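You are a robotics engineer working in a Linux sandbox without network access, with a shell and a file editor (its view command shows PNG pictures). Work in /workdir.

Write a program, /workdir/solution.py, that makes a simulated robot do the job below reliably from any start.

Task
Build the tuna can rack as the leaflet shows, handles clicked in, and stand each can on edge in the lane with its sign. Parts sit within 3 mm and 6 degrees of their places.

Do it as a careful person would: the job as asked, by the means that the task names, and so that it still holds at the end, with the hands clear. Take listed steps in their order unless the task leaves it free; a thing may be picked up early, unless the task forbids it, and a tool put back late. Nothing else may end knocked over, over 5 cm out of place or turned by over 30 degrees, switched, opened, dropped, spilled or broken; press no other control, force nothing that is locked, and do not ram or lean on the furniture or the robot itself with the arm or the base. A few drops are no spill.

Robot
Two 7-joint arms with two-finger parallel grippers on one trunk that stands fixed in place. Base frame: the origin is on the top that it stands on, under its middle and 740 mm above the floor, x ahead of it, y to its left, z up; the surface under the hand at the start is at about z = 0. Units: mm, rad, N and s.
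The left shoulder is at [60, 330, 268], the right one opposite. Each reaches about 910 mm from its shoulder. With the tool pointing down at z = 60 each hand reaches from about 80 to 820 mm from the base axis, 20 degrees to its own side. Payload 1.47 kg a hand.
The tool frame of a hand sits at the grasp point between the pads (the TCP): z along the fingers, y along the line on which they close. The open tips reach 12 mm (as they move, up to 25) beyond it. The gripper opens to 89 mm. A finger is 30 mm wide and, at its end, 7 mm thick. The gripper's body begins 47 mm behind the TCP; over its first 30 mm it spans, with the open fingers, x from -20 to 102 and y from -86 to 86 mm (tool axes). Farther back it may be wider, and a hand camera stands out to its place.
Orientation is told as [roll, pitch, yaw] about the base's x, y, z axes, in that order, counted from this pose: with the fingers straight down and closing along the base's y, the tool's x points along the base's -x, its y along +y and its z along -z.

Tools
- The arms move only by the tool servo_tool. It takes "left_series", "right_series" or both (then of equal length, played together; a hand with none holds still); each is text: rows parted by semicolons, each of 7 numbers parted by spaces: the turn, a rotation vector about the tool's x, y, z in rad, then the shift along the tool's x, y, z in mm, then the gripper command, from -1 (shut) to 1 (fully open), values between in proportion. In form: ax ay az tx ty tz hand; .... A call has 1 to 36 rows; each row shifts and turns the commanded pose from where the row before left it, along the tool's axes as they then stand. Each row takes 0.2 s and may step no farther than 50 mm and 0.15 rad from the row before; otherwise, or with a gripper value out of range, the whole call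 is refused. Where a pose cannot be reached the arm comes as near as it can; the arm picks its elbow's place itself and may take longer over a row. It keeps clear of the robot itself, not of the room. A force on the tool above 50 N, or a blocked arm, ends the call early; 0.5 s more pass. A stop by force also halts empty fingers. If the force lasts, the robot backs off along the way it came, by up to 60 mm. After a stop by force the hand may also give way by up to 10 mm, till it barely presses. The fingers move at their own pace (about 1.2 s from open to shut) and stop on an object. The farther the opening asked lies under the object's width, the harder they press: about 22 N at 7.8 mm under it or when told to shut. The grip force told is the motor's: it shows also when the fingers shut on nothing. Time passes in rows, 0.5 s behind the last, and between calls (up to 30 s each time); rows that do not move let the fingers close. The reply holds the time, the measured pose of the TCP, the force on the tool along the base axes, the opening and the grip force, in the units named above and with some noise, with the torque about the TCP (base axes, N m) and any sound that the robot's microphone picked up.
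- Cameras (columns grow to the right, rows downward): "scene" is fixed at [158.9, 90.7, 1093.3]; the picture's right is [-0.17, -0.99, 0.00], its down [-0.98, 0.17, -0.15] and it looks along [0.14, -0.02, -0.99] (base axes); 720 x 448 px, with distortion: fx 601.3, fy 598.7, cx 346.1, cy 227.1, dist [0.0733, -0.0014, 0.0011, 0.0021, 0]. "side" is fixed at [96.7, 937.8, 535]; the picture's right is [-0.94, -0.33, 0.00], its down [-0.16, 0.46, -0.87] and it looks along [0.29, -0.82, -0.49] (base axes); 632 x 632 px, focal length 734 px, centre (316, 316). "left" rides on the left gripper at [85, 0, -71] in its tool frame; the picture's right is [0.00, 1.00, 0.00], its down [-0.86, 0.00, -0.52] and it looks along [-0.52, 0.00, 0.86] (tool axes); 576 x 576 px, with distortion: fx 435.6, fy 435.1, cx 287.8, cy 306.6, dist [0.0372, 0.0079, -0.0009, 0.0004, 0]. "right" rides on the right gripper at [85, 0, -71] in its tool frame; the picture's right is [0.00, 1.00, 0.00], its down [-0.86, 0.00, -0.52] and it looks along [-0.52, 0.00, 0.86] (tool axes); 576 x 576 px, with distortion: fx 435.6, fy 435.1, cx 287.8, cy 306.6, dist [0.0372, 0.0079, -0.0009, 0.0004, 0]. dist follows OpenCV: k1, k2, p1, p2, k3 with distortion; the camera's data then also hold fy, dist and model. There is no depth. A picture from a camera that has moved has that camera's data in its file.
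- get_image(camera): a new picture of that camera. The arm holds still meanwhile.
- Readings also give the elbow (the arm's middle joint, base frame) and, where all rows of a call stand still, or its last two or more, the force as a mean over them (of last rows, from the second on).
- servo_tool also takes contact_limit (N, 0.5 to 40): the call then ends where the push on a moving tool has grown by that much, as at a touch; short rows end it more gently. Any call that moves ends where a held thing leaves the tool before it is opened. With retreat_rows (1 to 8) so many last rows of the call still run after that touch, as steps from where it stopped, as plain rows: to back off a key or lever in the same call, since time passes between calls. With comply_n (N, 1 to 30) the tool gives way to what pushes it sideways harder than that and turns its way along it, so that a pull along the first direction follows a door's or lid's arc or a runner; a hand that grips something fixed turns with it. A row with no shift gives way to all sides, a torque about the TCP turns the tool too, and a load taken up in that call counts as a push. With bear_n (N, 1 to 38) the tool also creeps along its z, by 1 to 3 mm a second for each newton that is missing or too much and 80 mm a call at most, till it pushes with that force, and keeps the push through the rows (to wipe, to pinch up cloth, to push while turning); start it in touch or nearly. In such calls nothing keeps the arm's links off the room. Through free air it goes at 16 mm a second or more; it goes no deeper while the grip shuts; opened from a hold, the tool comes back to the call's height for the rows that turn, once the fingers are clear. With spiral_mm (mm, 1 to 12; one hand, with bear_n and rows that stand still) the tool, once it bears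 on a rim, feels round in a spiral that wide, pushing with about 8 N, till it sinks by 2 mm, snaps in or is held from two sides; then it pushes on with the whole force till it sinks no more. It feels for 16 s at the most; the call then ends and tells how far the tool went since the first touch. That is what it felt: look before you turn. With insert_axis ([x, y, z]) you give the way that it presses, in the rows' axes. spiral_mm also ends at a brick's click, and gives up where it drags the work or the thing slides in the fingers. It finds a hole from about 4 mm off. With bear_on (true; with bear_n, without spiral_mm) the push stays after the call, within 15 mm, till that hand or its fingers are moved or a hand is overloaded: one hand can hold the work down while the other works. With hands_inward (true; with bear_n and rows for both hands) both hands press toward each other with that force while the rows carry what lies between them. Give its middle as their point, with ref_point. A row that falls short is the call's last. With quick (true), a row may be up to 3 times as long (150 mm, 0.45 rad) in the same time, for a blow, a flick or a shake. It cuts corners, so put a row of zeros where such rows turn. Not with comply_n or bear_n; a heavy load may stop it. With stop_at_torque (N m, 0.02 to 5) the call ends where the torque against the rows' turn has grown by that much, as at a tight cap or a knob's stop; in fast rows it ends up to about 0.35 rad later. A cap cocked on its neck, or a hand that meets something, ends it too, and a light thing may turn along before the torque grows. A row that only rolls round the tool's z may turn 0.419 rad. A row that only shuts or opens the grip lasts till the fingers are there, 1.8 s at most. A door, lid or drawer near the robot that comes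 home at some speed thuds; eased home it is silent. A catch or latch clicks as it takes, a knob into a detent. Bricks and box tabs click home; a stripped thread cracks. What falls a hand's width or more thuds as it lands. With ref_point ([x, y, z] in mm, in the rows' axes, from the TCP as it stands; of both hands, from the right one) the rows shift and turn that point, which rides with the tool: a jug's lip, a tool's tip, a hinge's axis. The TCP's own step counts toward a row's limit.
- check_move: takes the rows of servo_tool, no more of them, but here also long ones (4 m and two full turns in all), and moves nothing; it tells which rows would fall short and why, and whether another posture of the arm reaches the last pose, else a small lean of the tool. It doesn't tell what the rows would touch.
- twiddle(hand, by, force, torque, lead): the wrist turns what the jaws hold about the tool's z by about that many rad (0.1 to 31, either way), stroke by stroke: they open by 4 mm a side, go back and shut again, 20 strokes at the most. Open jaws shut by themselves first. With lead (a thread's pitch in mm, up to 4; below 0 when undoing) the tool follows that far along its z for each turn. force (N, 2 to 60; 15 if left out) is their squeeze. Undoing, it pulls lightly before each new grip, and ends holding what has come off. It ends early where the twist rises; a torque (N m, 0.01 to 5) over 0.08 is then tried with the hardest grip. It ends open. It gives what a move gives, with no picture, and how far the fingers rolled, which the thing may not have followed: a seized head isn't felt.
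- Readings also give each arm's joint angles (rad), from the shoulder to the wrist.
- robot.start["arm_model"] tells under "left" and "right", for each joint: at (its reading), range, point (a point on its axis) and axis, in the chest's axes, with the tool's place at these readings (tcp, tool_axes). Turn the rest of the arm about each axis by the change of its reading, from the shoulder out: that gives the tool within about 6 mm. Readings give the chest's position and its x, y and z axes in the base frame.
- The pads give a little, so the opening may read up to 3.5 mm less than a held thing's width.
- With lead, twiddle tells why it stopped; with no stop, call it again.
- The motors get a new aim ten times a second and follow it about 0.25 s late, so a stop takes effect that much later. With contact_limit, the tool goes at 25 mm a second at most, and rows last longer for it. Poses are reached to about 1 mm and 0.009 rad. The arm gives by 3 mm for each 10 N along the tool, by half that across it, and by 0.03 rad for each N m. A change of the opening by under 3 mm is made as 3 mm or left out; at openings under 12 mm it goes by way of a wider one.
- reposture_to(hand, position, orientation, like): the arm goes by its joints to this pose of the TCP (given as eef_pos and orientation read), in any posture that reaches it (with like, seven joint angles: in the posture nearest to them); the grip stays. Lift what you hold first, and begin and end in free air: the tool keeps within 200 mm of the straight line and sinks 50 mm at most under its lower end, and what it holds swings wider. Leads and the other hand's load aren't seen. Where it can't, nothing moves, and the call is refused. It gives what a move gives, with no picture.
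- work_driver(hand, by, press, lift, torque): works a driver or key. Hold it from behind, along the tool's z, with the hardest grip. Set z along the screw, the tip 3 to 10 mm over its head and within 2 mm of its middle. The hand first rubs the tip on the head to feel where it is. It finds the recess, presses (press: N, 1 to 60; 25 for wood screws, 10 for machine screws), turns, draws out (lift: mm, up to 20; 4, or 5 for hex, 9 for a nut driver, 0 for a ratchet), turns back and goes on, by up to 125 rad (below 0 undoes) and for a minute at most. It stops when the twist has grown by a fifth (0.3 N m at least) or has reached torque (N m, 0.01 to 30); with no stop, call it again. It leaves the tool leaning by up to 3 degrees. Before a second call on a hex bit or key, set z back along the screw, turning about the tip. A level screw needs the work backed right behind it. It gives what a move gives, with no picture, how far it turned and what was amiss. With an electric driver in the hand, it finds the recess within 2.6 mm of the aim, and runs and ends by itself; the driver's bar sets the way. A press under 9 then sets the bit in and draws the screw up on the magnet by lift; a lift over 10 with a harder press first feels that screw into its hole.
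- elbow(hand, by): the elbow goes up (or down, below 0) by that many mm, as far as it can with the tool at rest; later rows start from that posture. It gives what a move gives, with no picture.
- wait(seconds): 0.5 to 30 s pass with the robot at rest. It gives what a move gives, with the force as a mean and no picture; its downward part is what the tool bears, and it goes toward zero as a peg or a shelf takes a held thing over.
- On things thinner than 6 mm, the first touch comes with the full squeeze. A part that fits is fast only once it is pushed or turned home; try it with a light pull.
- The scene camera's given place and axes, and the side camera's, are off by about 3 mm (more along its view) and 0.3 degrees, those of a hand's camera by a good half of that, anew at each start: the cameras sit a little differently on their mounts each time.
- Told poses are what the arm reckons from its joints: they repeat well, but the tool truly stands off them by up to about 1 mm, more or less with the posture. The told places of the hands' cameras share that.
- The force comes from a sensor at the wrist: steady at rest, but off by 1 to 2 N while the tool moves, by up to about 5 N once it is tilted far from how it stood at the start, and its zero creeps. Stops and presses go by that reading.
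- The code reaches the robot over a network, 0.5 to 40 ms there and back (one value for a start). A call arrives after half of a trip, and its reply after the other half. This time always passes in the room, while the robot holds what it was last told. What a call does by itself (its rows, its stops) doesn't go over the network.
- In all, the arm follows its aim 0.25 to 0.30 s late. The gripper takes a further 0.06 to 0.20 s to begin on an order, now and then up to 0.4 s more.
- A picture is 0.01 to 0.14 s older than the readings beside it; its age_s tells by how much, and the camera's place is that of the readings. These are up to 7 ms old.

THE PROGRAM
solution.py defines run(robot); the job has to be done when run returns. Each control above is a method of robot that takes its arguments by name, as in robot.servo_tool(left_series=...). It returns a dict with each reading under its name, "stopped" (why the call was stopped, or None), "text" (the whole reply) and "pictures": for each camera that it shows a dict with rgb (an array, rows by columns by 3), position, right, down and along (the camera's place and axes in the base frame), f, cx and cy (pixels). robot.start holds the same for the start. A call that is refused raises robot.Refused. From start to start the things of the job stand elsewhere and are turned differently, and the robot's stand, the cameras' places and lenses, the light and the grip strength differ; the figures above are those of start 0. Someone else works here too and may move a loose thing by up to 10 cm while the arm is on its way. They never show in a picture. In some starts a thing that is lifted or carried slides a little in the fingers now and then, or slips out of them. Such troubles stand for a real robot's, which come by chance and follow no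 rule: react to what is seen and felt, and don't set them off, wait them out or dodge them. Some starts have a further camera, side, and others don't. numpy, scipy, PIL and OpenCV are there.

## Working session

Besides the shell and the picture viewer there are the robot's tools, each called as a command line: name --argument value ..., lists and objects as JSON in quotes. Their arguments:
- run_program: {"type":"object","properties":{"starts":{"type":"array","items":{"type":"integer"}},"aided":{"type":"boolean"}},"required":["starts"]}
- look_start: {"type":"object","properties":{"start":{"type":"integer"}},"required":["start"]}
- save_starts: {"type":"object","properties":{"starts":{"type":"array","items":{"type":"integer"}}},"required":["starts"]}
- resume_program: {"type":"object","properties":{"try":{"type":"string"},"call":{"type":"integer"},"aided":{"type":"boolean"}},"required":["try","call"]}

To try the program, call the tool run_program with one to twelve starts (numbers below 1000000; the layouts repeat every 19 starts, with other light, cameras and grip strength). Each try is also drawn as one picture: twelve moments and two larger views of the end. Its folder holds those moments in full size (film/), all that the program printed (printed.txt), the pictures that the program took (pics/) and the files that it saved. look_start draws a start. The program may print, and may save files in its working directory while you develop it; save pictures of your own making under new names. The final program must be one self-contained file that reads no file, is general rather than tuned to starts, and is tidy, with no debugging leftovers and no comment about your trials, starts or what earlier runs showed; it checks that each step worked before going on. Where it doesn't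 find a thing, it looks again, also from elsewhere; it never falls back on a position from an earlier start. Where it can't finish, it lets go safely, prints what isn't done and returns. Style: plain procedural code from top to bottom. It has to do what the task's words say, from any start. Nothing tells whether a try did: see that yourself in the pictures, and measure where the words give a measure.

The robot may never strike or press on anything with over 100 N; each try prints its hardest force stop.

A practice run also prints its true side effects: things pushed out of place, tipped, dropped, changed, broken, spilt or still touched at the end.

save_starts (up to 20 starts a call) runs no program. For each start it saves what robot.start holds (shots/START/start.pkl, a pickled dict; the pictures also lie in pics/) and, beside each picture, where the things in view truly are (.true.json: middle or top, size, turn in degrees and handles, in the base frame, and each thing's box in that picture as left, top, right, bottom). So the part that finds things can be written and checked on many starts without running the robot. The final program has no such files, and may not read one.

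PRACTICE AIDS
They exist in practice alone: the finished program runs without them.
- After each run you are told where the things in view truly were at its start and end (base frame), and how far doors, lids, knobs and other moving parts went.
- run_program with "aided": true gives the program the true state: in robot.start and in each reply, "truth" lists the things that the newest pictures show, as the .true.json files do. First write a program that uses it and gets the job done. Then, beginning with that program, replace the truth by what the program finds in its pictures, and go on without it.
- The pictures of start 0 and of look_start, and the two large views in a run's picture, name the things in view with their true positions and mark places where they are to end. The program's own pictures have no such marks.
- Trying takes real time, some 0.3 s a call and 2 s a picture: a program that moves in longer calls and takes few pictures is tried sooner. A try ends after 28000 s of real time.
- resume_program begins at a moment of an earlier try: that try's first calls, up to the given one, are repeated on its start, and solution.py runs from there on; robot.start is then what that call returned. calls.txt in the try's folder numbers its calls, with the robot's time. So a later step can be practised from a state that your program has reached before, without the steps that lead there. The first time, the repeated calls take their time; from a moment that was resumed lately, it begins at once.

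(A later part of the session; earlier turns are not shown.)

```bash
cd /workdir; cat src/b_*.py src/c_*.py
```

```text
# ---------------------------------------------------------------- shapes
# A shape is a table of edge points. A row holds the point, the edge's direction, the normals of the two
# faces that meet there, a radius (for the outline of something round, whose axis the point lies on)
# and whether the second face looks to the darker side (1), to the lighter (-1) or to either (0).

UP = (0.0, 0.0, 1.0)
NONE = (0.0, 0.0, 0.0)


def edge(start, end, first=NONE, second=NONE, radius=0.0, dark=0):
    start, way = np.array(start, float), np.subtract(end, start)
    length = norm(way)
    count = max(3, int(length / 4)) if length > 4 else 1
    rim = min(0.5, 1.5 / length)
    return [[*(start + share * way), *(way / length), *first, *second, radius, dark]
            for share in np.linspace(rim, 1 - rim, count)]


def opening(corners, dark=1):
    """The rim of an opening in the base's top, corners counter-clockwise."""
    rows = []
    for (x0, y0), (x1, y1) in zip(corners, np.roll(corners, -1, 0)):
        inward = np.array([y0 - y1, x1 - x0, 0]) / np.hypot(x1 - x0, y1 - y0)
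        rows += edge((x0, y0, 0), (x1, y1, 0), UP, inward, dark=dark)
    return rows


def oblong(x, y, length, width):
    return [(x + a * length / 2, y + b * width / 2) for a, b in ((-1, -1), (1, -1), (1, 1), (-1, 1))]


def arc(x, y, radius, first, last, count):
    angles = np.radians(np.linspace(first, last, count))
    return list(zip(x + radius * np.cos(angles), y + radius * np.sin(angles)))


def base_shape():
    rows = opening(oblong(0, 0, 250, 208)[::-1], dark=0)
    for x in PANEL_X:
        rows += opening(oblong(x, MIDDLE_Y, 7, 173))
    for x in LANE_X.values():
        rows += opening(oblong(x, SIGN_Y, 35, 7))
    for x in HANDLE_X:
        for y in (MIDDLE_Y - 35, MIDDLE_Y + 35):
            rows += opening(arc(x, y, 4.6, 0, 337.5, 16))
    return np.array(rows)


def plate_shape(half):
    """A 6 mm plate from the +x half of its outline, going round from the underside to the top."""
    corners = np.array(half + [(-x, z) for x, z in half[::-1]], float)
    ways = np.roll(corners, -1, 0) - corners
    normals = np.c_[ways[:, 1], 0 * ways[:, 0], -ways[:, 0]] / norm(ways, axis=1)[:, None]
    rows = []
    for i, ((x, z), (dx, dz)) in enumerate(zip(corners, ways)):
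        if np.hypot(dx, dz) > 4:
            for y in (-3, 3):
                rows += edge((x, y, z), (x + dx, y, z + dz), normals[i], (0, y / 3, 0))
        if np.cross(normals[i], normals[i - 1])[1] > 0 and z > 0:
            rows += edge((x, -3, z), (x, 3, z), normals[i], normals[i - 1]) * 2
    return np.array(rows)


def handle_shape():
    half = [(35, HANDLE_FOOT)] + arc(35 - HANDLE_BEND, HANDLE_BAR - HANDLE_BEND, HANDLE_BEND, 0, 90, 7)
    line = half + [(-x, z) for x, z in half[::-1]]
    rows = []
    for side in (-1, 1):
        for (x0, z0), (x1, z1) in zip(line, line[1:]):
            rows += edge((x0, 0, z0), (x1, 0, z1), radius=side * HANDLE_TUBE, dark=1)
        for end in (-1, 1):
            x, z = end * (35 - HANDLE_BEND), HANDLE_BAR - HANDLE_BEND
            rows += edge((x, -1, z), (x, 1, z), (end, 0, 1), radius=side * (HANDLE_BEND + HANDLE_TUBE), dark=1) * 4
        ring = arc(35 * side, 0, HANDLE_TUBE, 0, 360, 37)
        for (x0, y0), (x1, y1) in zip(ring, ring[1:]):
            outward = np.array([y1 - y0, x0 - x1, 0]) / np.hypot(x1 - x0, y1 - y0)
            rows += edge((x0, y0, HANDLE_FOOT), (x1, y1, HANDLE_FOOT), outward, outward, dark=-1)
    return np.array(rows)


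def can_shape():
    rows = [row for side in (-1, 1) for row in edge((0, -15, 33), (0, 15, 33), radius=side * 32.5) * 3]
    ring = arc(0, 33, 32.7, 0, 360, 55)
    for (x0, z0), (x1, z1) in zip(ring, ring[1:]):
        outward = np.array([x0 + x1, 0, z0 + z1 - 66]) / 65.4
        for y in (-CAN_LABEL, CAN_LABEL):
            rows += edge((x0, y, z0), (x1, y, z1), outward, outward)
    return np.array(rows)


MIDDLE_Y, SIGN_Y = 12.0, -90.0
PANEL_X = (-82.5, -27.5, 27.5, 82.5)
HANDLE_X = (-111.0, 111.0)
LANE_X = {"blue": -55.0, "yellow": 0.0, "red": 55.0}
HANDLE_FOOT, HANDLE_BAR, HANDLE_BEND, HANDLE_TUBE = 14.0, 51.0, 11.0, 5.9
CAN_LABEL = 16.0
BASE_TOP, TRAY_TOP = 14.0, 10.0

SHAPE = {
    "base": base_shape(),
    "panel": plate_shape([(86, 0)] + arc(83, 37, 3, 0, 90, 4) + [
        (79.5, 40), (78, 38.5), (78, 24), (71, 24), (71, 38.5), (69.5, 40)]),
    "rail": plate_shape([(24, 0), (24, 14), (31, 14), (31, 0), (79, 0), (79, 14), (86, 14), (86, 0),
                         (95, 0), (95, 34)]),
    "sign": plate_shape([(17, 0), (17, 36)]),
    "handle": handle_shape(),
    "can": can_shape(),
}
SIZE = {"base": (250, 208, -14), "panel": (172, 6, 40), "rail": (190, 6, 34), "sign": (34, 6, 36),
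        "handle": (83, 13, HANDLE_BAR + HANDLE_TUBE), "can": (66, 38, 66)}


def block(kind, place, margin=1.2):
    """The box round a part, as its middle's pose and its half sizes."""
    return place @ pose(z=SIZE[kind][2] / 2), np.abs(SIZE[kind]) / 2 + margin


def shifted(shape, place):
    moved = shape.copy()
    moved[:, :12] = (shape[:, :12].reshape(-1, 3) @ place[:3, :3].T).reshape(-1, 12)
    moved[:, :3] += place[:3, 3]
    return moved


def model(parts):
    """The edges and boxes of some parts, given as kind and pose, that make one thing."""
    blocks = [block(kind, place) for kind, place in parts]
    tables = []
    for i, (kind, place) in enumerate(parts):
        table = shifted(SHAPE[kind], place)
        for middle, half in blocks[:i] + blocks[i + 1:]:
            table = table[(np.abs(carry(inv(middle), table[:, :3])) > half).any(1)]
        tables.append(table)
    return np.vstack(tables), blocks


def alone(kind):
    return model([(kind, pose())])


# ---------------------------------------------------------------- seeing

def grain_of(image):
    """Across which direction the picture changes at each pixel, as cosine and sine of twice its angle."""
    field = ((cv2.Sobel(image, -1, 1, 0, ksize=1) + 1j * cv2.Sobel(image, -1, 0, 1, ksize=1)) ** 2).sum(2)
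    field /= np.abs(field) + 250
    return np.dstack([field.real, field.imag]).astype(np.float32)


def make_view(hand, picture, at, width):
    """A picture with its camera's pose and the boxes round the fingers that show in it."""
    camera = pose(*picture["position"])
    axes = np.array([picture["right"], picture["down"], picture["along"]], float).T
    camera[:3, :3] = Rotation.from_matrix(axes).as_matrix()
    tip = np.interp(width, [0, 46, 70, 89], [25.5, 24, 19.5, 13])
    fingers = []
    for side in (-1, 1):
        fingers.append((at @ pose(0, side * (width / 2 + 8), 35 - tip), np.array([16.5, 9, 36.5])))
        fingers.append((at @ pose(0, side * (width / 2 + 46), 66 - tip), np.array([22, 44, 37])))
    image = cv2.GaussianBlur(picture["rgb"].astype(np.float32), (0, 0), 0.7)
    return dict(picture, image=image, grain=cv2.GaussianBlur(grain_of(image), (0, 0), 0.6), hand=at,
                told=camera, camera=camera @ S["mount"][hand], blocks=fingers)


def look(hand):
    picture = S["robot"].get_image(camera=hand)["pictures"][hand]
    return make_view(hand, picture, where(hand), read(hand, "gripper_width"))


def past(view, kind, place):
    """The view without what a part hides."""
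    return dict(view, blocks=[*view["blocks"], block(kind, place)])


def project(view, points):
    local = carry(inv(view["camera"]), points)
    x, y = np.moveaxis(local[..., :2] / np.maximum(local[..., 2:], 1), -1, 0)
    k1, k2, p1, p2, k3 = view.get("dist", np.zeros(5))
    r2 = np.minimum(x * x + y * y, 3)
    swell = 1 + r2 * (k1 + r2 * (k2 + r2 * k3))
    return np.stack([view["cx"] + view["f"] * (x * swell + 2 * p1 * x * y + p2 * (r2 + 2 * x * x)),
                     view["cy"] + view.get("fy", view["f"]) * (y * swell + 2 * p2 * x * y + p1 * (r2 + 2 * y * y))], -1)


def sample(image, pixels):
    flat = pixels.astype(np.float32).reshape(len(pixels), -1, 2)
    values = cv2.remap(image, flat[..., 0], flat[..., 1], cv2.INTER_LINEAR, borderMode=cv2.BORDER_REPLICATE)
    return values.reshape(pixels.shape[:-1] + image.shape[2:])


def unit(vectors):
    return vectors / (norm(vectors, axis=-1, keepdims=True) + 1e-9)


def dot(one, other):
    return (one * other).sum(-1)


def in_sight(view, points, blocks=()):
    """Which points lie in the picture with no finger or box in front of them."""
    pixels = project(view, points)
    seen = ((pixels > 4) & (pixels < np.array(view["image"].shape[1::-1]) - 5)).all(-1)
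    for i, (middle, half) in enumerate([*view["blocks"], *blocks]):
        start = carry(inv(middle), points)
        ray = carry(inv(middle), view["camera"][:3, 3]) - start + 1e-9
        low, high = (-half - start) / ray, (half - start) / ray
        enters, leaves = np.minimum(low, high).max(-1), np.maximum(low, high).min(-1)
        seen &= (enters > leaves) | ((leaves if i < len(view["blocks"]) else enters) < 0)
    return seen


def visible_edges(view, thing, place):
    """The edge points of a thing that show: place, direction and darker side in its own frame."""
    table, blocks = thing
    points, ways, radius = table[:, :3], table[:, 3:6], table[:, 12:13]
    eye = carry(inv(place), view["camera"][:3, 3])
    ray = eye - points
    ray -= ways * dot(ray, ways)[:, None]
    lean = np.clip(radius / norm(ray, axis=1, keepdims=True), -1, 1)
    offset = radius * (np.sqrt(1 - lean ** 2) * np.cross(ways, unit(ray)) + lean * unit(ray))
    points = points + offset
    faces = dot(table[:, 6:12].reshape(-1, 2, 3), unit(ray)[:, None])
    smooth = np.abs(dot(table[:, 6:9], table[:, 9:12]) - 0.87) < 0.1
    shows = np.where(smooth, faces.prod(1) < 0, faces.max(1) > 0.15)
    outline = (np.abs(dot(unit(eye - points), ways)) < 0.9) & (dot(unit(offset), table[:, 6:9]) > -0.01)
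    shows = np.where(radius[:, 0] == 0, shows, outline)
    shows &= in_sight(view, carry(place, points), [(place @ middle, half) for middle, half in blocks])
    darker = (table[:, 9:12] - unit(offset)) * table[:, 13:]
    return points[shows], ways[shows], darker[shows]


def find_edges(view, thing, place, reach):
    """Look across each edge for the picture's own edge, so many pixels to either side."""
    points, ways, darker = visible_edges(view, thing, place)
    if len(points) == 0:
        return points, np.zeros((0, 2)), np.zeros((0, 2)), np.zeros(0)
    pixels = project(view, carry(place, points))
    along = unit(project(view, carry(place, points + 0.1 * ways)) - pixels)
    across = along[:, ::-1] * [-1, 1]
    sign = np.sign(dot(project(view, carry(place, points + 0.1 * darker)) - pixels, across))
    marks = steps(reach + 1, 0.5)
    line = pixels[:, None] + marks[:, None] * across[:, None]
    profile = sum(sample(view["image"], line + shift * along[:, None]) for shift in (-1, 0, 1)) / 3
    slope = profile[:, 2:] - profile[:, :-2]
    slope = np.where(sign[:, None] == 0, norm(slope, axis=2) / 1.5, -sign[:, None] * slope[..., :2].mean(2))
    before, peak, after = slope[:, :-2], slope[:, 1:-1], slope[:, 2:]
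    merit = np.sqrt(np.maximum(peak, 0)) * (peak >= before) * (peak >= after) * np.exp(-(marks[2:-2] / reach) ** 2)
    best = np.arange(len(points)), merit.argmax(1)
    offset = marks[2:-2][best[1]] + 0.25 * ((before - after) / np.minimum(before - 2 * peak + after, -1e-3))[best]
    strength = np.where(merit[best] > 0, peak[best], 0)
    return points, pixels + offset.clip(-reach, reach)[:, None] * across, across, strength ** 2 / (strength ** 2 + 16)


def comb(views, thing, guess, **ranges):
    """Of a grid of small changes to a guess, the pose whose edges match the pictures best, and how well."""
    axes = [ranges.get(name, [0.0]) for name in ("x", "y", "z", "roll", "pitch", "yaw")]
    changes = np.stack(np.meshgrid(*axes), -1).reshape(-1, 6)
    turns = Rotation.from_euler("xyz", changes[:, 3:]).as_matrix().transpose(0, 2, 1)
    total, count = np.zeros(len(changes)), 10
    for view in views:
        points, ways, _ = visible_edges(view, thing, guess)
        if len(points):
            along = unit(project(view, carry(guess, points + 0.1 * ways)) - project(view, carry(guess, points)))
            wanted = np.c_[along[:, 1] ** 2 - along[:, 0] ** 2, -2 * along[:, 0] * along[:, 1]]
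            pixels = project(view, carry(guess, points @ turns + changes[:, None, :3]))
            total += dot(sample(view["grain"], pixels), wanted).sum(1)
            count += len(points)
    return guess @ pose(*changes[total.argmax()]), total.max() / count


def steps(reach, step):
    return np.arange(-reach, reach + step / 2, step)


def fit(views, thing, guess, freedom, reaches=(10, 6, 4, 2.5, 2.5)):
    """The pose near a guess at which a thing's edges meet the pictures', and the share that do.

    freedom is how far the guess may be off along and about the thing's own axes.
    """
    change, prior, share = np.zeros(6), 1 / np.square(freedom), 0.0
    nudges = np.diag([0.01, 0.01, 0.01, 1e-4, 1e-4, 1e-4])
    for reach in reaches:
        found = [find_edges(view, thing, guess @ pose(*change), reach) for view in views]
        trust = np.concatenate([edges[3] for edges in found])
        if len(trust) < 12:
            return guess, 0.0

        def misses(change):
            place = guess @ pose(*change)
            return np.concatenate([dot(project(view, carry(place, points)) - pixels, across)
                                   for view, (points, pixels, across, _) in zip(views, found)])

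        miss = misses(change)
        jacobian = np.array([(misses(change + nudge) - miss) / nudge.max() for nudge in nudges])
        for _ in range(5):
            weighted = jacobian * trust / (1 + (4 * miss / reach) ** 2)
            update = -np.linalg.solve(weighted @ jacobian.T + np.diag(prior), weighted @ miss + prior * change)
            change, miss = change + update, miss + update @ jacobian
        share = np.mean(trust * np.exp(-(miss / 0.9) ** 2))
    return guess @ pose(*change), share


def mount_error(views, sightings):
    """How a hand's camera sits on its mount, from the base as seen with the hand turned about one axis.

    Also gives the base's pose and by how much the views still disagree.
    """
    def misses(values):
        mount, base = pose(*values[:6]), sightings[0] @ pose(*values[6:])
        views_apart = [numbers(inv(base) @ view["told"] @ mount @ inv(view["camera"]) @ seen)
                       / [0.3, 0.3, 0.3, 0.002, 0.002, 0.002] for view, seen in zip(views, sightings)]
        on_table = (numbers(base)[2:5] - [BASE_TOP, 0, 0]) / [0.5, 0.003, 0.003]
        return np.r_[values[:6] / [2, 2, 3, 0.004, 0.004, 0.004], on_table, np.ravel(views_apart)]

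    solved = least_squares(misses, np.zeros(12))
    return pose(*solved.x[:6]), sightings[0] @ pose(*solved.x[6:]), np.abs(solved.fun[9:]).max()
```

```bash
cd /workdir; cat src/d_*.py
```

```text
# ---------------------------------------------------------------- searching

CELL, SPAN = 2.0, 300.0
CORE = {"panel": 20.0, "rail": 17.0, "sign": 18.0, "can": 45.0, "handle": HANDLE_BAR}
STANDS_AT = {"panel": 10.0, "rail": 10.0, "sign": 10.0, "can": 10.0, "handle": 11.5}


def tint(rgb, colour):
    """How much of a colour there is in these pixels, from about 0 to 1."""
    red, green, blue = np.moveaxis(rgb + 8.0, -1, 0)
    if colour == "blue":
        amount = (blue - red) / (blue + red) * 3
    elif colour == "red":
        amount = (red - green) / (red + green) * 4 - 0.6
    elif colour == "yellow":
        amount = (green - blue) / (green + blue) * 3 - 0.4 - np.maximum(red / green - 1.35, 0) * 3
    else:
        amount = 1.2 - red / np.median(red) * 1.2 - np.abs(red - blue) / (red + blue)
    return amount.clip(0, 1)


def colour_of(view, kind, place):
    """Which lane's colour the top of a standing sign or can has."""
    length, width, height = SIZE[kind]
    top = [(x * length, y * width, height - 70 * x * x * (kind == "can")) for x in steps(0.3, 0.05) for y in (-0.2, 0.2)]
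    pixels = sample(view["image"], project(view, carry(place, top)))
    return max(LANE_X, key=lambda colour: tint(pixels, colour).mean())


def from_above(view, image, centre, z):
    """A picture as it lies on a level plane, and where the plane shows in it."""
    steps = np.arange(-SPAN, SPAN + 1, CELL)
    points = np.stack(np.broadcast_arrays(centre[0] + steps[None], centre[1] + steps[:, None], z), -1)
    return sample(image, project(view, points)), in_sight(view, points).astype(np.float32)


def edge_layers(views, thing, centre, z):
    """For each height at which a thing has upper edges: the pictures' edge directions there, and its own."""
    table = thing[0]
    table = table[(np.maximum(table[:, 8], table[:, 11]) > 0.6) & (table[:, 12] == 0) & (np.abs(table[:, 5]) < 0.5)]
    heights = table[:, 2].round()
    layers = []
    for height in np.unique(heights):
        rows = table[heights == height]
        if len(rows) > len(table) / 8:
            flats = [from_above(view, view["image"], centre, z + height) for view in views]
            field = sum(grain_of(flat) @ [1, 1j] * cv2.erode(seen, np.ones((3, 3))) for flat, seen in flats)
            layers.append((field, rows[:, 0] + 1j * rows[:, 1], -(rows[:, 3] + 1j * rows[:, 4]) ** 2, 2))
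    return layers


def colour_layers(views, kind, colour, centre, z, roll=0.0):
    """Where all pictures have a colour at the height of a part's core, and the core's patch with a margin."""
    length, width = {"can": (56, 36), "sign": (34, 6 + 28 * abs(np.sin(roll))), "handle": (74, 10)}[kind]
    flats = [from_above(view, tint(view["image"], colour), centre, z) for view in views]
    field = np.min([np.where(seen, flat, 1) for flat, seen in flats], 0) * (sum(seen for _, seen in flats) >= 2)
    field = cv2.morphologyEx(field, cv2.MORPH_CLOSE, np.ones((9, 9) if kind == "can" else (2, 2)))
    x, y = np.mgrid[-length / 2 - 12:length / 2 + 13:CELL, -width / 2 - 12:width / 2 + 13:CELL]
    inside = (np.abs(x) <= length / 2) & (np.abs(y) <= width / 2)
    weights = np.where(inside, 1 / inside.sum(), -(0.5 if kind == "can" else 2.0) / (~inside).sum())
    return [(field + 0j, (x + 1j * y).ravel(), weights.ravel(), 0)]


def sweep(layers, centre, z, yaws, count):
    """The poses at which the layers' patterns match their fields best."""
    size = layers[0][0].shape[0]
    padded = fft.next_fast_len(size + 90)
    spectra = [fft.fft2(field.astype(np.complex64), (padded, padded)) for field, *_ in layers]
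    best, best_yaw = np.full((size, size), -np.inf, np.float32), np.zeros((size, size))
    for yaw in yaws:
        total = 0
        for spectrum, (_, points, weights, order) in zip(spectra, layers):
            cells = points * np.exp(1j * yaw) / CELL
            kernel = np.zeros((padded, padded), np.complex64)
            np.add.at(kernel, (cells.imag.round().astype(int), cells.real.round().astype(int)),
                      weights * np.exp(1j * order * yaw))
            total = total + spectrum * fft.fft2(kernel).conj()
        score = fft.ifft2(total).real[:size, :size]
        best_yaw[score > best] = yaw
        best = np.maximum(best, score)
    rows, columns = np.nonzero((best == cv2.dilate(best, np.ones((7, 7)))) & (best > 0.3 * best.max()))
    return [pose(centre[0] - SPAN + CELL * columns[i], centre[1] - SPAN + CELL * rows[i], z,
                 yaw=best_yaw[rows[i], columns[i]]) for i in np.argsort(-best[rows, columns])[:count]]


def sight(views, kind, guess, reach):
    """A standing part's pose from each view, searched for so far about a guess, with the share of edges met."""
    thing = alone(kind)
    if kind == "can":
        turns = np.radians(range(0, 180, 10) if reach > 10 else (-5, 0, 5))
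        place = max((comb(views, thing, guess @ pose(yaw=yaw), x=steps(reach, reach / 10), y=steps(reach, reach / 10))
                     for yaw in turns), key=lambda result: result[1])[0]
    else:
        place = comb(views, thing, guess, x=steps(reach, reach / 14), y=steps(3, reach / 20),
                     yaw=steps(6, 1.5) / max(SIZE[kind][0], 60))[0]
    return [fit([view], thing, place, [3, 3, 0.5, 0.002, 0.002, 0.05], (4, 2.5, 2.5)) for view in views]


def find_parts(views, kind, colour, centre):
    """The parts of a kind that stand about a spot and show in both views, surest first."""
    z = STANDS_AT[kind]
    if colour:
        layers = colour_layers(views, kind, colour, centre, z + (34 if kind == "sign" else CORE[kind]))
        guesses = sweep(layers, centre, z, np.radians(range(0, 180, 10)), 8)
    else:
        guesses = sweep(edge_layers(views, alone(kind), centre, z), centre, z, np.radians(range(0, 180, 2)), 24)
    sightings = []
    for guess in guesses:
        (one, share), (other, other_share) = sight(views, kind, guess, 20)
        if min(share, other_share) > 0.42 and apart(one, other) < 4:
            sightings.append((share + other_share, level(between(one, other, 0.5), z)))
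    found = []
    for _, place in sorted(sightings, key=lambda sighting: -sighting[0]):
        if all((np.abs((inv(place) @ other)[:2, 3]) > [SIZE[kind][0], 25]).any() for other in found):
            found.append(place)
    return found


def core(kind, place):
    return place @ pose(z=CORE[kind])


def sunk_in(kind, place, blocks):
    """Whether a part at this pose would lie in the table or in one of these boxes."""
    length, _, height = SIZE[kind]
    points = carry(place, [(x * length, 0, z * height) for x in steps(0.4, 0.1) for z in (0.3, 0.6, 0.9)])
    inside = [(np.abs(carry(inv(middle), points)) < half).all(1) for middle, half in blocks]
    return np.any([points[:, 2] < 0, *inside], 0).mean() > 0.3


def small_only(view, colour):
    """The view with the patches of a colour that are too large for a sign painted grey."""
    patches = cv2.morphologyEx((tint(view["image"], colour) > 0.45).astype(np.uint8), cv2.MORPH_CLOSE, np.ones((7, 7)))
    _, labels, boxes, _ = cv2.connectedComponentsWithStats(patches)
    large = (boxes[:, 2:4].max(1) > 70)[labels] & (labels > 0)
    return dict(view, image=np.where(large[..., None], np.float32(128), view["image"]))


def fallen_guesses(views, kind, colour, centre):
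    """Rough poses for a part that may stand, lean or lie at any height."""
    turns = {"handle": [pose(roll=roll) for roll in np.radians(range(0, 360, 15))],
             "can": [pose(yaw=yaw) for yaw in np.radians(range(0, 180, 15))],
             "sign": [pose(), pose(pitch=QUARTER)]}.get(kind, [pose(), pose(roll=np.pi)])
    guesses = []
    for roll in np.radians([0] if kind in ("can", "handle") else [0, 25, 50, 70, 90]):
        lowest = 6 if kind == "handle" else CORE[kind] * np.cos(roll) + 3 * np.sin(roll)
        for z in lowest + np.arange(0, 80 if kind == "handle" else 60, 7 if colour else 5):
            if colour:
                layers, count, pitches = colour_layers(views, kind, colour, centre, z, roll), 2, [0]
            else:
                rolled = model([(kind, pose(roll=roll) @ pose(z=-CORE[kind]))])
                layers, count, pitches = edge_layers(views, rolled, centre, z), 8, [0, -0.2, 0.2]
            yaws = np.radians(range(0, 360 if 0 < roll < 1.5 else 180, 10 if colour else 2))
            guesses += [place @ pose(roll=roll, pitch=pitch) @ turn @ pose(z=-CORE[kind])
                        for place in sweep(layers, centre, z, yaws, count) for pitch in pitches for turn in turns]
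    in_lanes = [S["base"] @ pose(x, y, 3, roll=roll, yaw=QUARTER) @ pose(z=-CORE[kind])
                for x in LANE_X.values() for y in range(-60, 90, 30) for roll in (QUARTER, -QUARTER)]
    return guesses if colour else [guess for guess in guesses + in_lanes if guess[2, 2] > -0.96]


def find_fallen(views, kind, colour, centre, blocks):
    """The poses in which a fallen part may lie about a spot, outside these boxes, surest first."""
    table, own = alone(kind)
    ends = table[np.abs(table[:, 3]) < 0.5]
    thing, turn = (np.vstack([table, ends, ends]), own), 6 / max(SIZE[kind][0], 40)
    aside = steps(6 if colour else 2, 2)
    if kind == "sign":
        views = [small_only(view, colour) for view in views]
    rough = [comb(views, thing, guess, x=steps(9 if colour else 18, 1.5), y=aside, z=aside)
             for guess in fallen_guesses(views, kind, colour, centre) if not sunk_in(kind, guess, blocks)]
    sightings = []
    for place, _ in sorted(rough, key=lambda result: -result[1])[:120]:
        place = comb(views, thing, place, x=steps(1.5, 1.5), y=steps(3, 1.5), z=steps(1.5, 1.5),
                     roll=steps(0.15, 0.15), yaw=steps(2 * turn, turn))[0]
        freedom = [3, 3, 3, 0.1, 0.002 if kind == "can" else 0.1, 0.1]
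        sightings.append(fit(views, thing, place, freedom, (5, 4, 2.5, 2.5)))
    found = []
    for place, share in sorted(sightings, key=lambda sighting: -sighting[1]):
        shown = sum(len(visible_edges(view, thing, place)[0]) for view in views)
        taken = blocks + [block(kind, other, 12) for other in found]
        if share > (0.57 if colour else 0.49) and shown > len(thing[0]) / 2 and not sunk_in(kind, place, taken):
            found.append(place)
    return found[:3]
```

```bash
cd /workdir; head -300 src/e_*.py
```

```text
# ---------------------------------------------------------------- the rack

SIDE_SPOT = {"left": (330.0, 410.0), "right": (330.0, -200.0)}
MIDDLE_SPOT = (320.0, 100.0)


def rack():
    """The base with all that is in it. The cans may roll, so they only count for what they hide."""
    table, blocks = model([("base", pose())] + [part for part in S["placed"] if part[0] != "can"])
    return table, blocks + [block(kind, spot, 3) for kind, spot in S["placed"] if kind == "can"]


def over_base(points, margin=0.0):
    return (np.abs(carry(inv(S["base"]), points)[:, :2]) < np.array(SIZE["base"][:2]) / 2 + margin).all(1).any()


def sight_base(view, guess, reach=4.0):
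    thing = rack()
    place = comb([view], thing, guess, x=steps(reach, reach / 4), y=steps(reach, reach / 4),
                 z=steps(2 * reach - 8, 2.7), yaw=steps(reach, reach / 3) / 200)[0]
    return fit([view], thing, place, [3, 3, 3, 0.005, 0.005, 0.03], (6, 4, 2.5, 2.5))


def find_base(hand, held=None):
    """Look for the base from above: where it was last, then from other sides and over other spots."""
    x, y = MIDDLE_SPOT if S["base"] is None else S["base"][:2, 3]
    for dx, dy, turn in ((0, 0, 90), (0, 0, 270), (0, 0, 180), (0, 150, 90), (0, -150, 270), (60, 0, 180)):
        spot = pose(x + dx, y + dy, 300)
        travel(hand, [spot @ pose(yaw=bearing(hand, spot) + np.radians(turn)) @ pose(-60)], 300)
        view = look(hand)
        if held:
            view = past(view, held[0], view["hand"] @ held[1])
        guesses = sweep(edge_layers([view], rack(), spot[:2, 3], BASE_TOP), spot[:2, 3], BASE_TOP,
                        np.radians(range(0, 360, 2)), 8)
        place, share = max((sight_base(view, guess) for guess in guesses), key=lambda seen: seen[1], default=(0, 0))
        if share > 0.52:
            S["base"] = level(place, BASE_TOP)
            return
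    raise GiveUp("the base is not to be seen")


def park(hand):
    spot = pose(330, 380 * SIDE[hand], 250)
    travel(hand, [spot @ pose(yaw=QUARTER), spot @ pose(yaw=-QUARTER)], 250)


def take_turn(hand):
    """Clear the other hand away for this one."""
    if S["working"] != hand:
        park(OTHER[hand])
        S["working"] = hand


def calibrate(hand):
    """Learn how the hand's camera sits, by looking at the base with the hand turned three ways."""
    take_turn(hand)
    for attempt in range(4):
        if attempt or S["base"] is None:
            find_base(hand)
        base, views, seen = S["base"], [], []
        for turn in np.radians((60, 180, 300)):
            at = pose(*base[:2, 3], TRAVEL_Z, yaw=bearing(hand, base) + turn)
            if views:
                move(hand, at, rest=2)
            else:
                travel(hand, [at], TRAVEL_Z)
            views.append(look(hand))
            seen.append(sight_base(views[-1], base, 8.0))
        mount, base, misfit = mount_error(views, [place for place, _ in seen])
        if misfit < 3 and min(share for _, share in seen) > 0.55:
            S["mount"][hand], S["base"] = mount, base
            return
    raise GiveUp(f"the {hand} camera's views of the base do not agree")


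# ---------------------------------------------------------------- taking a standing part

GRIP_AT = {"panel": pose(-5, 0, 44), "rail": pose(-7, 0, 38), "sign": pose(0, 0, 41),
           "handle": pose(0, 0, 61), "can": pose(0, 0, 68)}
THICK = {"panel": 6.0, "rail": 6.0, "sign": 6.0, "handle": 12.0, "can": 38.0}
PLATES = ("panel", "rail")
FINGER_TIP = 25.5


def hand_for(spot):
    hand = "left" if spot[1] > 0 else "right"
    take_turn(hand)
    return hand


def survey(hand, spot, z, back, turns):
    """Pictures of a stretch of the table from several sides."""
    middle, views = pose(*spot), []
    for turn in np.radians(turns) + bearing(hand, middle):
        travel(hand, [middle @ pose(z=z, yaw=turn) @ pose(-back)], z)
        move(hand, width=OPEN)
        views.append(look(hand))
    return views


def holding(hand, thickness):
    return -4 < read(hand, "gripper_width") - thickness < 2 and read(hand, "finger_force") > 8


def grasp(hand, thickness):
    """Shut the fingers. True if they hold something this thick."""
    move(hand, width=0)
    if holding(hand, thickness):
        S["load"][hand] = thickness
    return hand in S["load"]


def let_go(hand, gap):
    S["load"].pop(hand, None)
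    move(hand, width=min(read(hand, "gripper_width") + gap, OPEN))


def take(hand, kind, guess, colour=None):
    """Look at a standing part from close by, grip it and lift it. Gives its pose in the hand, or None."""
    length, _, height = SIZE[kind]
    z, opening = guess[2, 3], THICK[kind] + 14
    rise(hand, TRAVEL_Z)
    move(hand, width=opening)
    if kind == "rail":
        travel(hand, [guess @ pose(z=160, yaw=turn) @ pose(-20) for turn in (QUARTER, -QUARTER)], z + 160)
        (place, share), = sight([look(hand)], kind, guess, 10)
        if share < 0.45:
            return None
        guess = level(place, z)
    grip = travel(hand, [guess @ turn @ GRIP_AT[kind] for turn in EITHER_WAY], z + height + 55)
    guess = grip @ inv(GRIP_AT[kind])
    if kind in PLATES:
        move(hand, S["aim"][hand] @ pose(70 - length / 2), rest=2)
    view = look(hand)
    (place, share), = sight([view], kind, guess, 6)
    if share < (0.55 if kind == "panel" else 0.42) or (colour in LANE_X and colour_of(view, kind, place) != colour):
        return None
    if kind == "rail":
        place = place @ pose((inv(place) @ guess)[0, 3])
    place = level(place, z)
    grip = place @ GRIP_AT[kind]
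    move(hand, level(grip, z + height + 35))
    if move(hand, grip, contact_limit=6) and grasp(hand, THICK[kind]):
        held = inv(where(hand)) @ place
        move(hand, grip @ pose(z=20), step=10)
        if holding(hand, THICK[kind]):
            return pose(held[0, 3], 0, held[2, 3])
        move(hand, grip, contact_limit=3)
    S["load"].clear()
    move(hand, width=opening)
    return None


def fetch_standing(kind, colour, spot):
    """Take one of the parts that stand on a tray about a spot. Gives hand and pose in it, or None."""
    hand = hand_for(spot)
    if spot not in S["surveys"]:
        S["surveys"][spot] = survey(hand, spot, 340, 100, (90, -90)), {}
    views, stock = S["surveys"][spot]
    if (kind, colour) not in stock:
        stock[kind, colour] = [place for place in find_parts(views, kind, colour, spot)
                               if not over_base([place[:3, 3]])]
    while stock[kind, colour]:
        held = take(hand, kind, stock[kind, colour].pop(0), colour)
        if held is not None:
            return hand, held
    del S["surveys"][spot]
    return None


# ---------------------------------------------------------------- taking a fallen part

LOOKALIKE = {"panel": "rail", "sign": "can"}
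WORK_AREA = np.array([(60.0, -450.0), (500.0, 700.0)])
SHOVES = ((65, 0), (0, 35), (0, -45), (-70, 0), (50, 30))


def grips_on(kind):
    """The ways to grip a part, each with its width there: by its faces, or across it where it lies."""
    length, _, height = SIZE[kind]
    along = (0, 28, -28, 70, -70, 55, -55) if kind in PLATES else (0,)
    if kind == "sign":
        across = [(pose(0, 19, 10, roll=-QUARTER) @ pose(yaw=QUARTER), length)]
    elif kind == "handle":
        across = [(pose(x, 17, 22, roll=-QUARTER) @ pose(yaw=QUARTER), THICK[kind]) for x in (35, -35)]
    else:
        across = [(pose(x, 19, height / 2, roll=-QUARTER), height) for x in along[::-1]]
    return [(pose(x) @ GRIP_AT[kind], THICK[kind]) for x in along] + across


def grab(hand, kind, place):
    """Feel for a grip on a part that stands, leans or lies, and lift it. Gives its pose in the hand, or None.

    Across a plate that lies tilted the fingers lean half as far, so that the lower one gets down to its edge.
    """
    if place[2, 1] < 0:
        place = place @ HALF_TURN
    for grip, width in grips_on(kind):
        ease = np.arctan2(place[2, 2], place[2, 1]) / 2 if kind in PLATES and width > THICK[kind] else 0.0
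        eased = core(kind, place) @ pose(roll=ease) @ pose(z=-CORE[kind])
        goal = eased @ grip @ pose(z=-CORE[kind] * abs(np.sin(ease)))
        if goal[2, 2] < 0.75:
            continue
        rise(hand, TRAVEL_Z)
        move(hand, width=width + 11)
        try:
            goal = travel(hand, [goal @ turn for turn in EITHER_WAY], 140)
        except OutOfReach:
            continue
        above = goal @ pose(z=80)
        if move(hand, above, contact_limit=5) and move(hand, goal @ pose(z=18), step=4, contact_limit=4):
            move(hand, goal, step=2, contact_limit=3)
            if (inv(goal) @ where(hand))[2, 3] < 6.3 and grasp(hand, width):
                held = inv(S["aim"][hand]) @ eased
                if move(hand, pose(z=80) @ S["aim"][hand], step=4, contact_limit=10):
                    return held
                move(hand, goal, contact_limit=3)
        S["load"].clear()
        move(hand, width=width + 11)
        move(hand, above, step=20, contact_limit=10)
    return None


def shove(hand, kind, place, along, aside):
    """Press the shut fingers lightly on a fallen part and drag it to a freer place."""
    middle = level(core(kind, place))
    if middle[:2, 0] @ middle[:2, 3] < 0:
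        middle = middle @ HALF_TURN
    rise(hand, TRAVEL_Z)
    move(hand, width=0)
    top = travel(hand, [middle @ turn @ pose(z=FINGER_TIP) for turn in EITHER_WAY], 140)
    if move(hand, top @ pose(z=12), step=4, contact_limit=4):
        move(hand, top @ pose(z=-3), step=2, contact_limit=3)
    move(hand, S["aim"][hand] @ pose(z=-1.2))
    move(hand, pose(*middle[:3, :2] @ [along, aside]) @ S["aim"][hand], step=2, contact_limit=15)
    find_base(hand)


def hand_over(giver, kind, held):
    """Turn a part that is gripped across upright, and take it by its faces with the other hand."""
    taker = OTHER[giver]
    upright = pose(340, -40 * SIDE[giver], 200, yaw=QUARTER - QUARTER * SIDE[giver])
    flat, turned = upright @ pose(roll=QUARTER) @ inv(held), upright @ inv(held)
    x = inv(held)[0, 3]
    shift = {"sign": pose(z=12), "handle": pose(-np.copysign(5, x))}.get(kind, pose(x - np.copysign(60, x)))
    move(giver, level(S["aim"][giver], 200), step=20)
    move(giver, pose(*(flat - S["aim"][giver])[:3, 3]) @ S["aim"][giver], step=25)
    travel(giver, [flat], flat[2, 3])
    move(giver, turned, rest=2)
    S["working"] = taker
    move(taker, width=THICK[kind] + 20)
    grip = travel(taker, [upright @ shift @ turn @ GRIP_AT[kind] for turn in EITHER_WAY], 330)
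    if not (move(taker, grip, contact_limit=5) and grasp(taker, THICK[kind])):
        raise Lost(giver)
    let_go(giver, 12)
    move(giver, turned @ pose(z=40), step=10)
    move(taker, level(grip, 330), step=20)
    move(giver, pose(0, 150 * SIDE[giver]) @ S["aim"][giver])
    move(giver, pose(0, 220 * SIDE[giver]) @ flat)
    park(giver)
    return taker, inv(grip) @ upright


def in_work_area(spot, margin=0.0):
    """The nearest spot that keeps clear of the leaflet and the walls."""
    return np.clip(spot, WORK_AREA[0] + margin, WORK_AREA[1] - margin)


def fetch_fallen(kind, colour, spot, base_only=False):
    """Take a part that has fallen about a spot. Gives hand and pose in it, or None."""
    for along, aside in SHOVES:
        hand, spot = hand_for(spot), in_work_area(spot, 80)
        shoulder = np.array(S["robot"].start["arm_model"][hand]["point"][0][:2])
        spot = shoulder + (spot - shoulder) * max(1, 250 / norm(spot - shoulder))
        views = survey(hand, spot, 280, 70, (90, 180, 270))
        for other, place in S["placed"]:
            views = [past(view, other, S["base"] @ place) for view in views]
        known = [(S["base"] @ middle, half) for middle, half in rack()[1]]
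        if kind in LOOKALIKE:
            known += [block(LOOKALIKE[kind], place, 5) for place in find_parts(views[::2], LOOKALIKE[kind], colour, spot)]
        line = [(x * SIZE[kind][0], 0, CORE[kind]) for x in steps(0.5, 0.1)]
        places = [place for place in find_fallen(views, kind, colour, spot, known)
                  if (in_work_area(place[:2, 3]) == place[:2, 3]).all()
                  and (not base_only or over_base(carry(place, line), 15))]
        if not places:
            break
        S["surveys"].clear()
        for place in places:
            held = grab(hand, kind, place)
            if held is not None:
                return (hand, held) if held[2, 2] > 0.5 else hand_over(hand, kind, held)
        if kind == "can":
            break
        shove(hand, kind, places[0], along, aside)
        spot = places[0][:2, 3]
    return None
```

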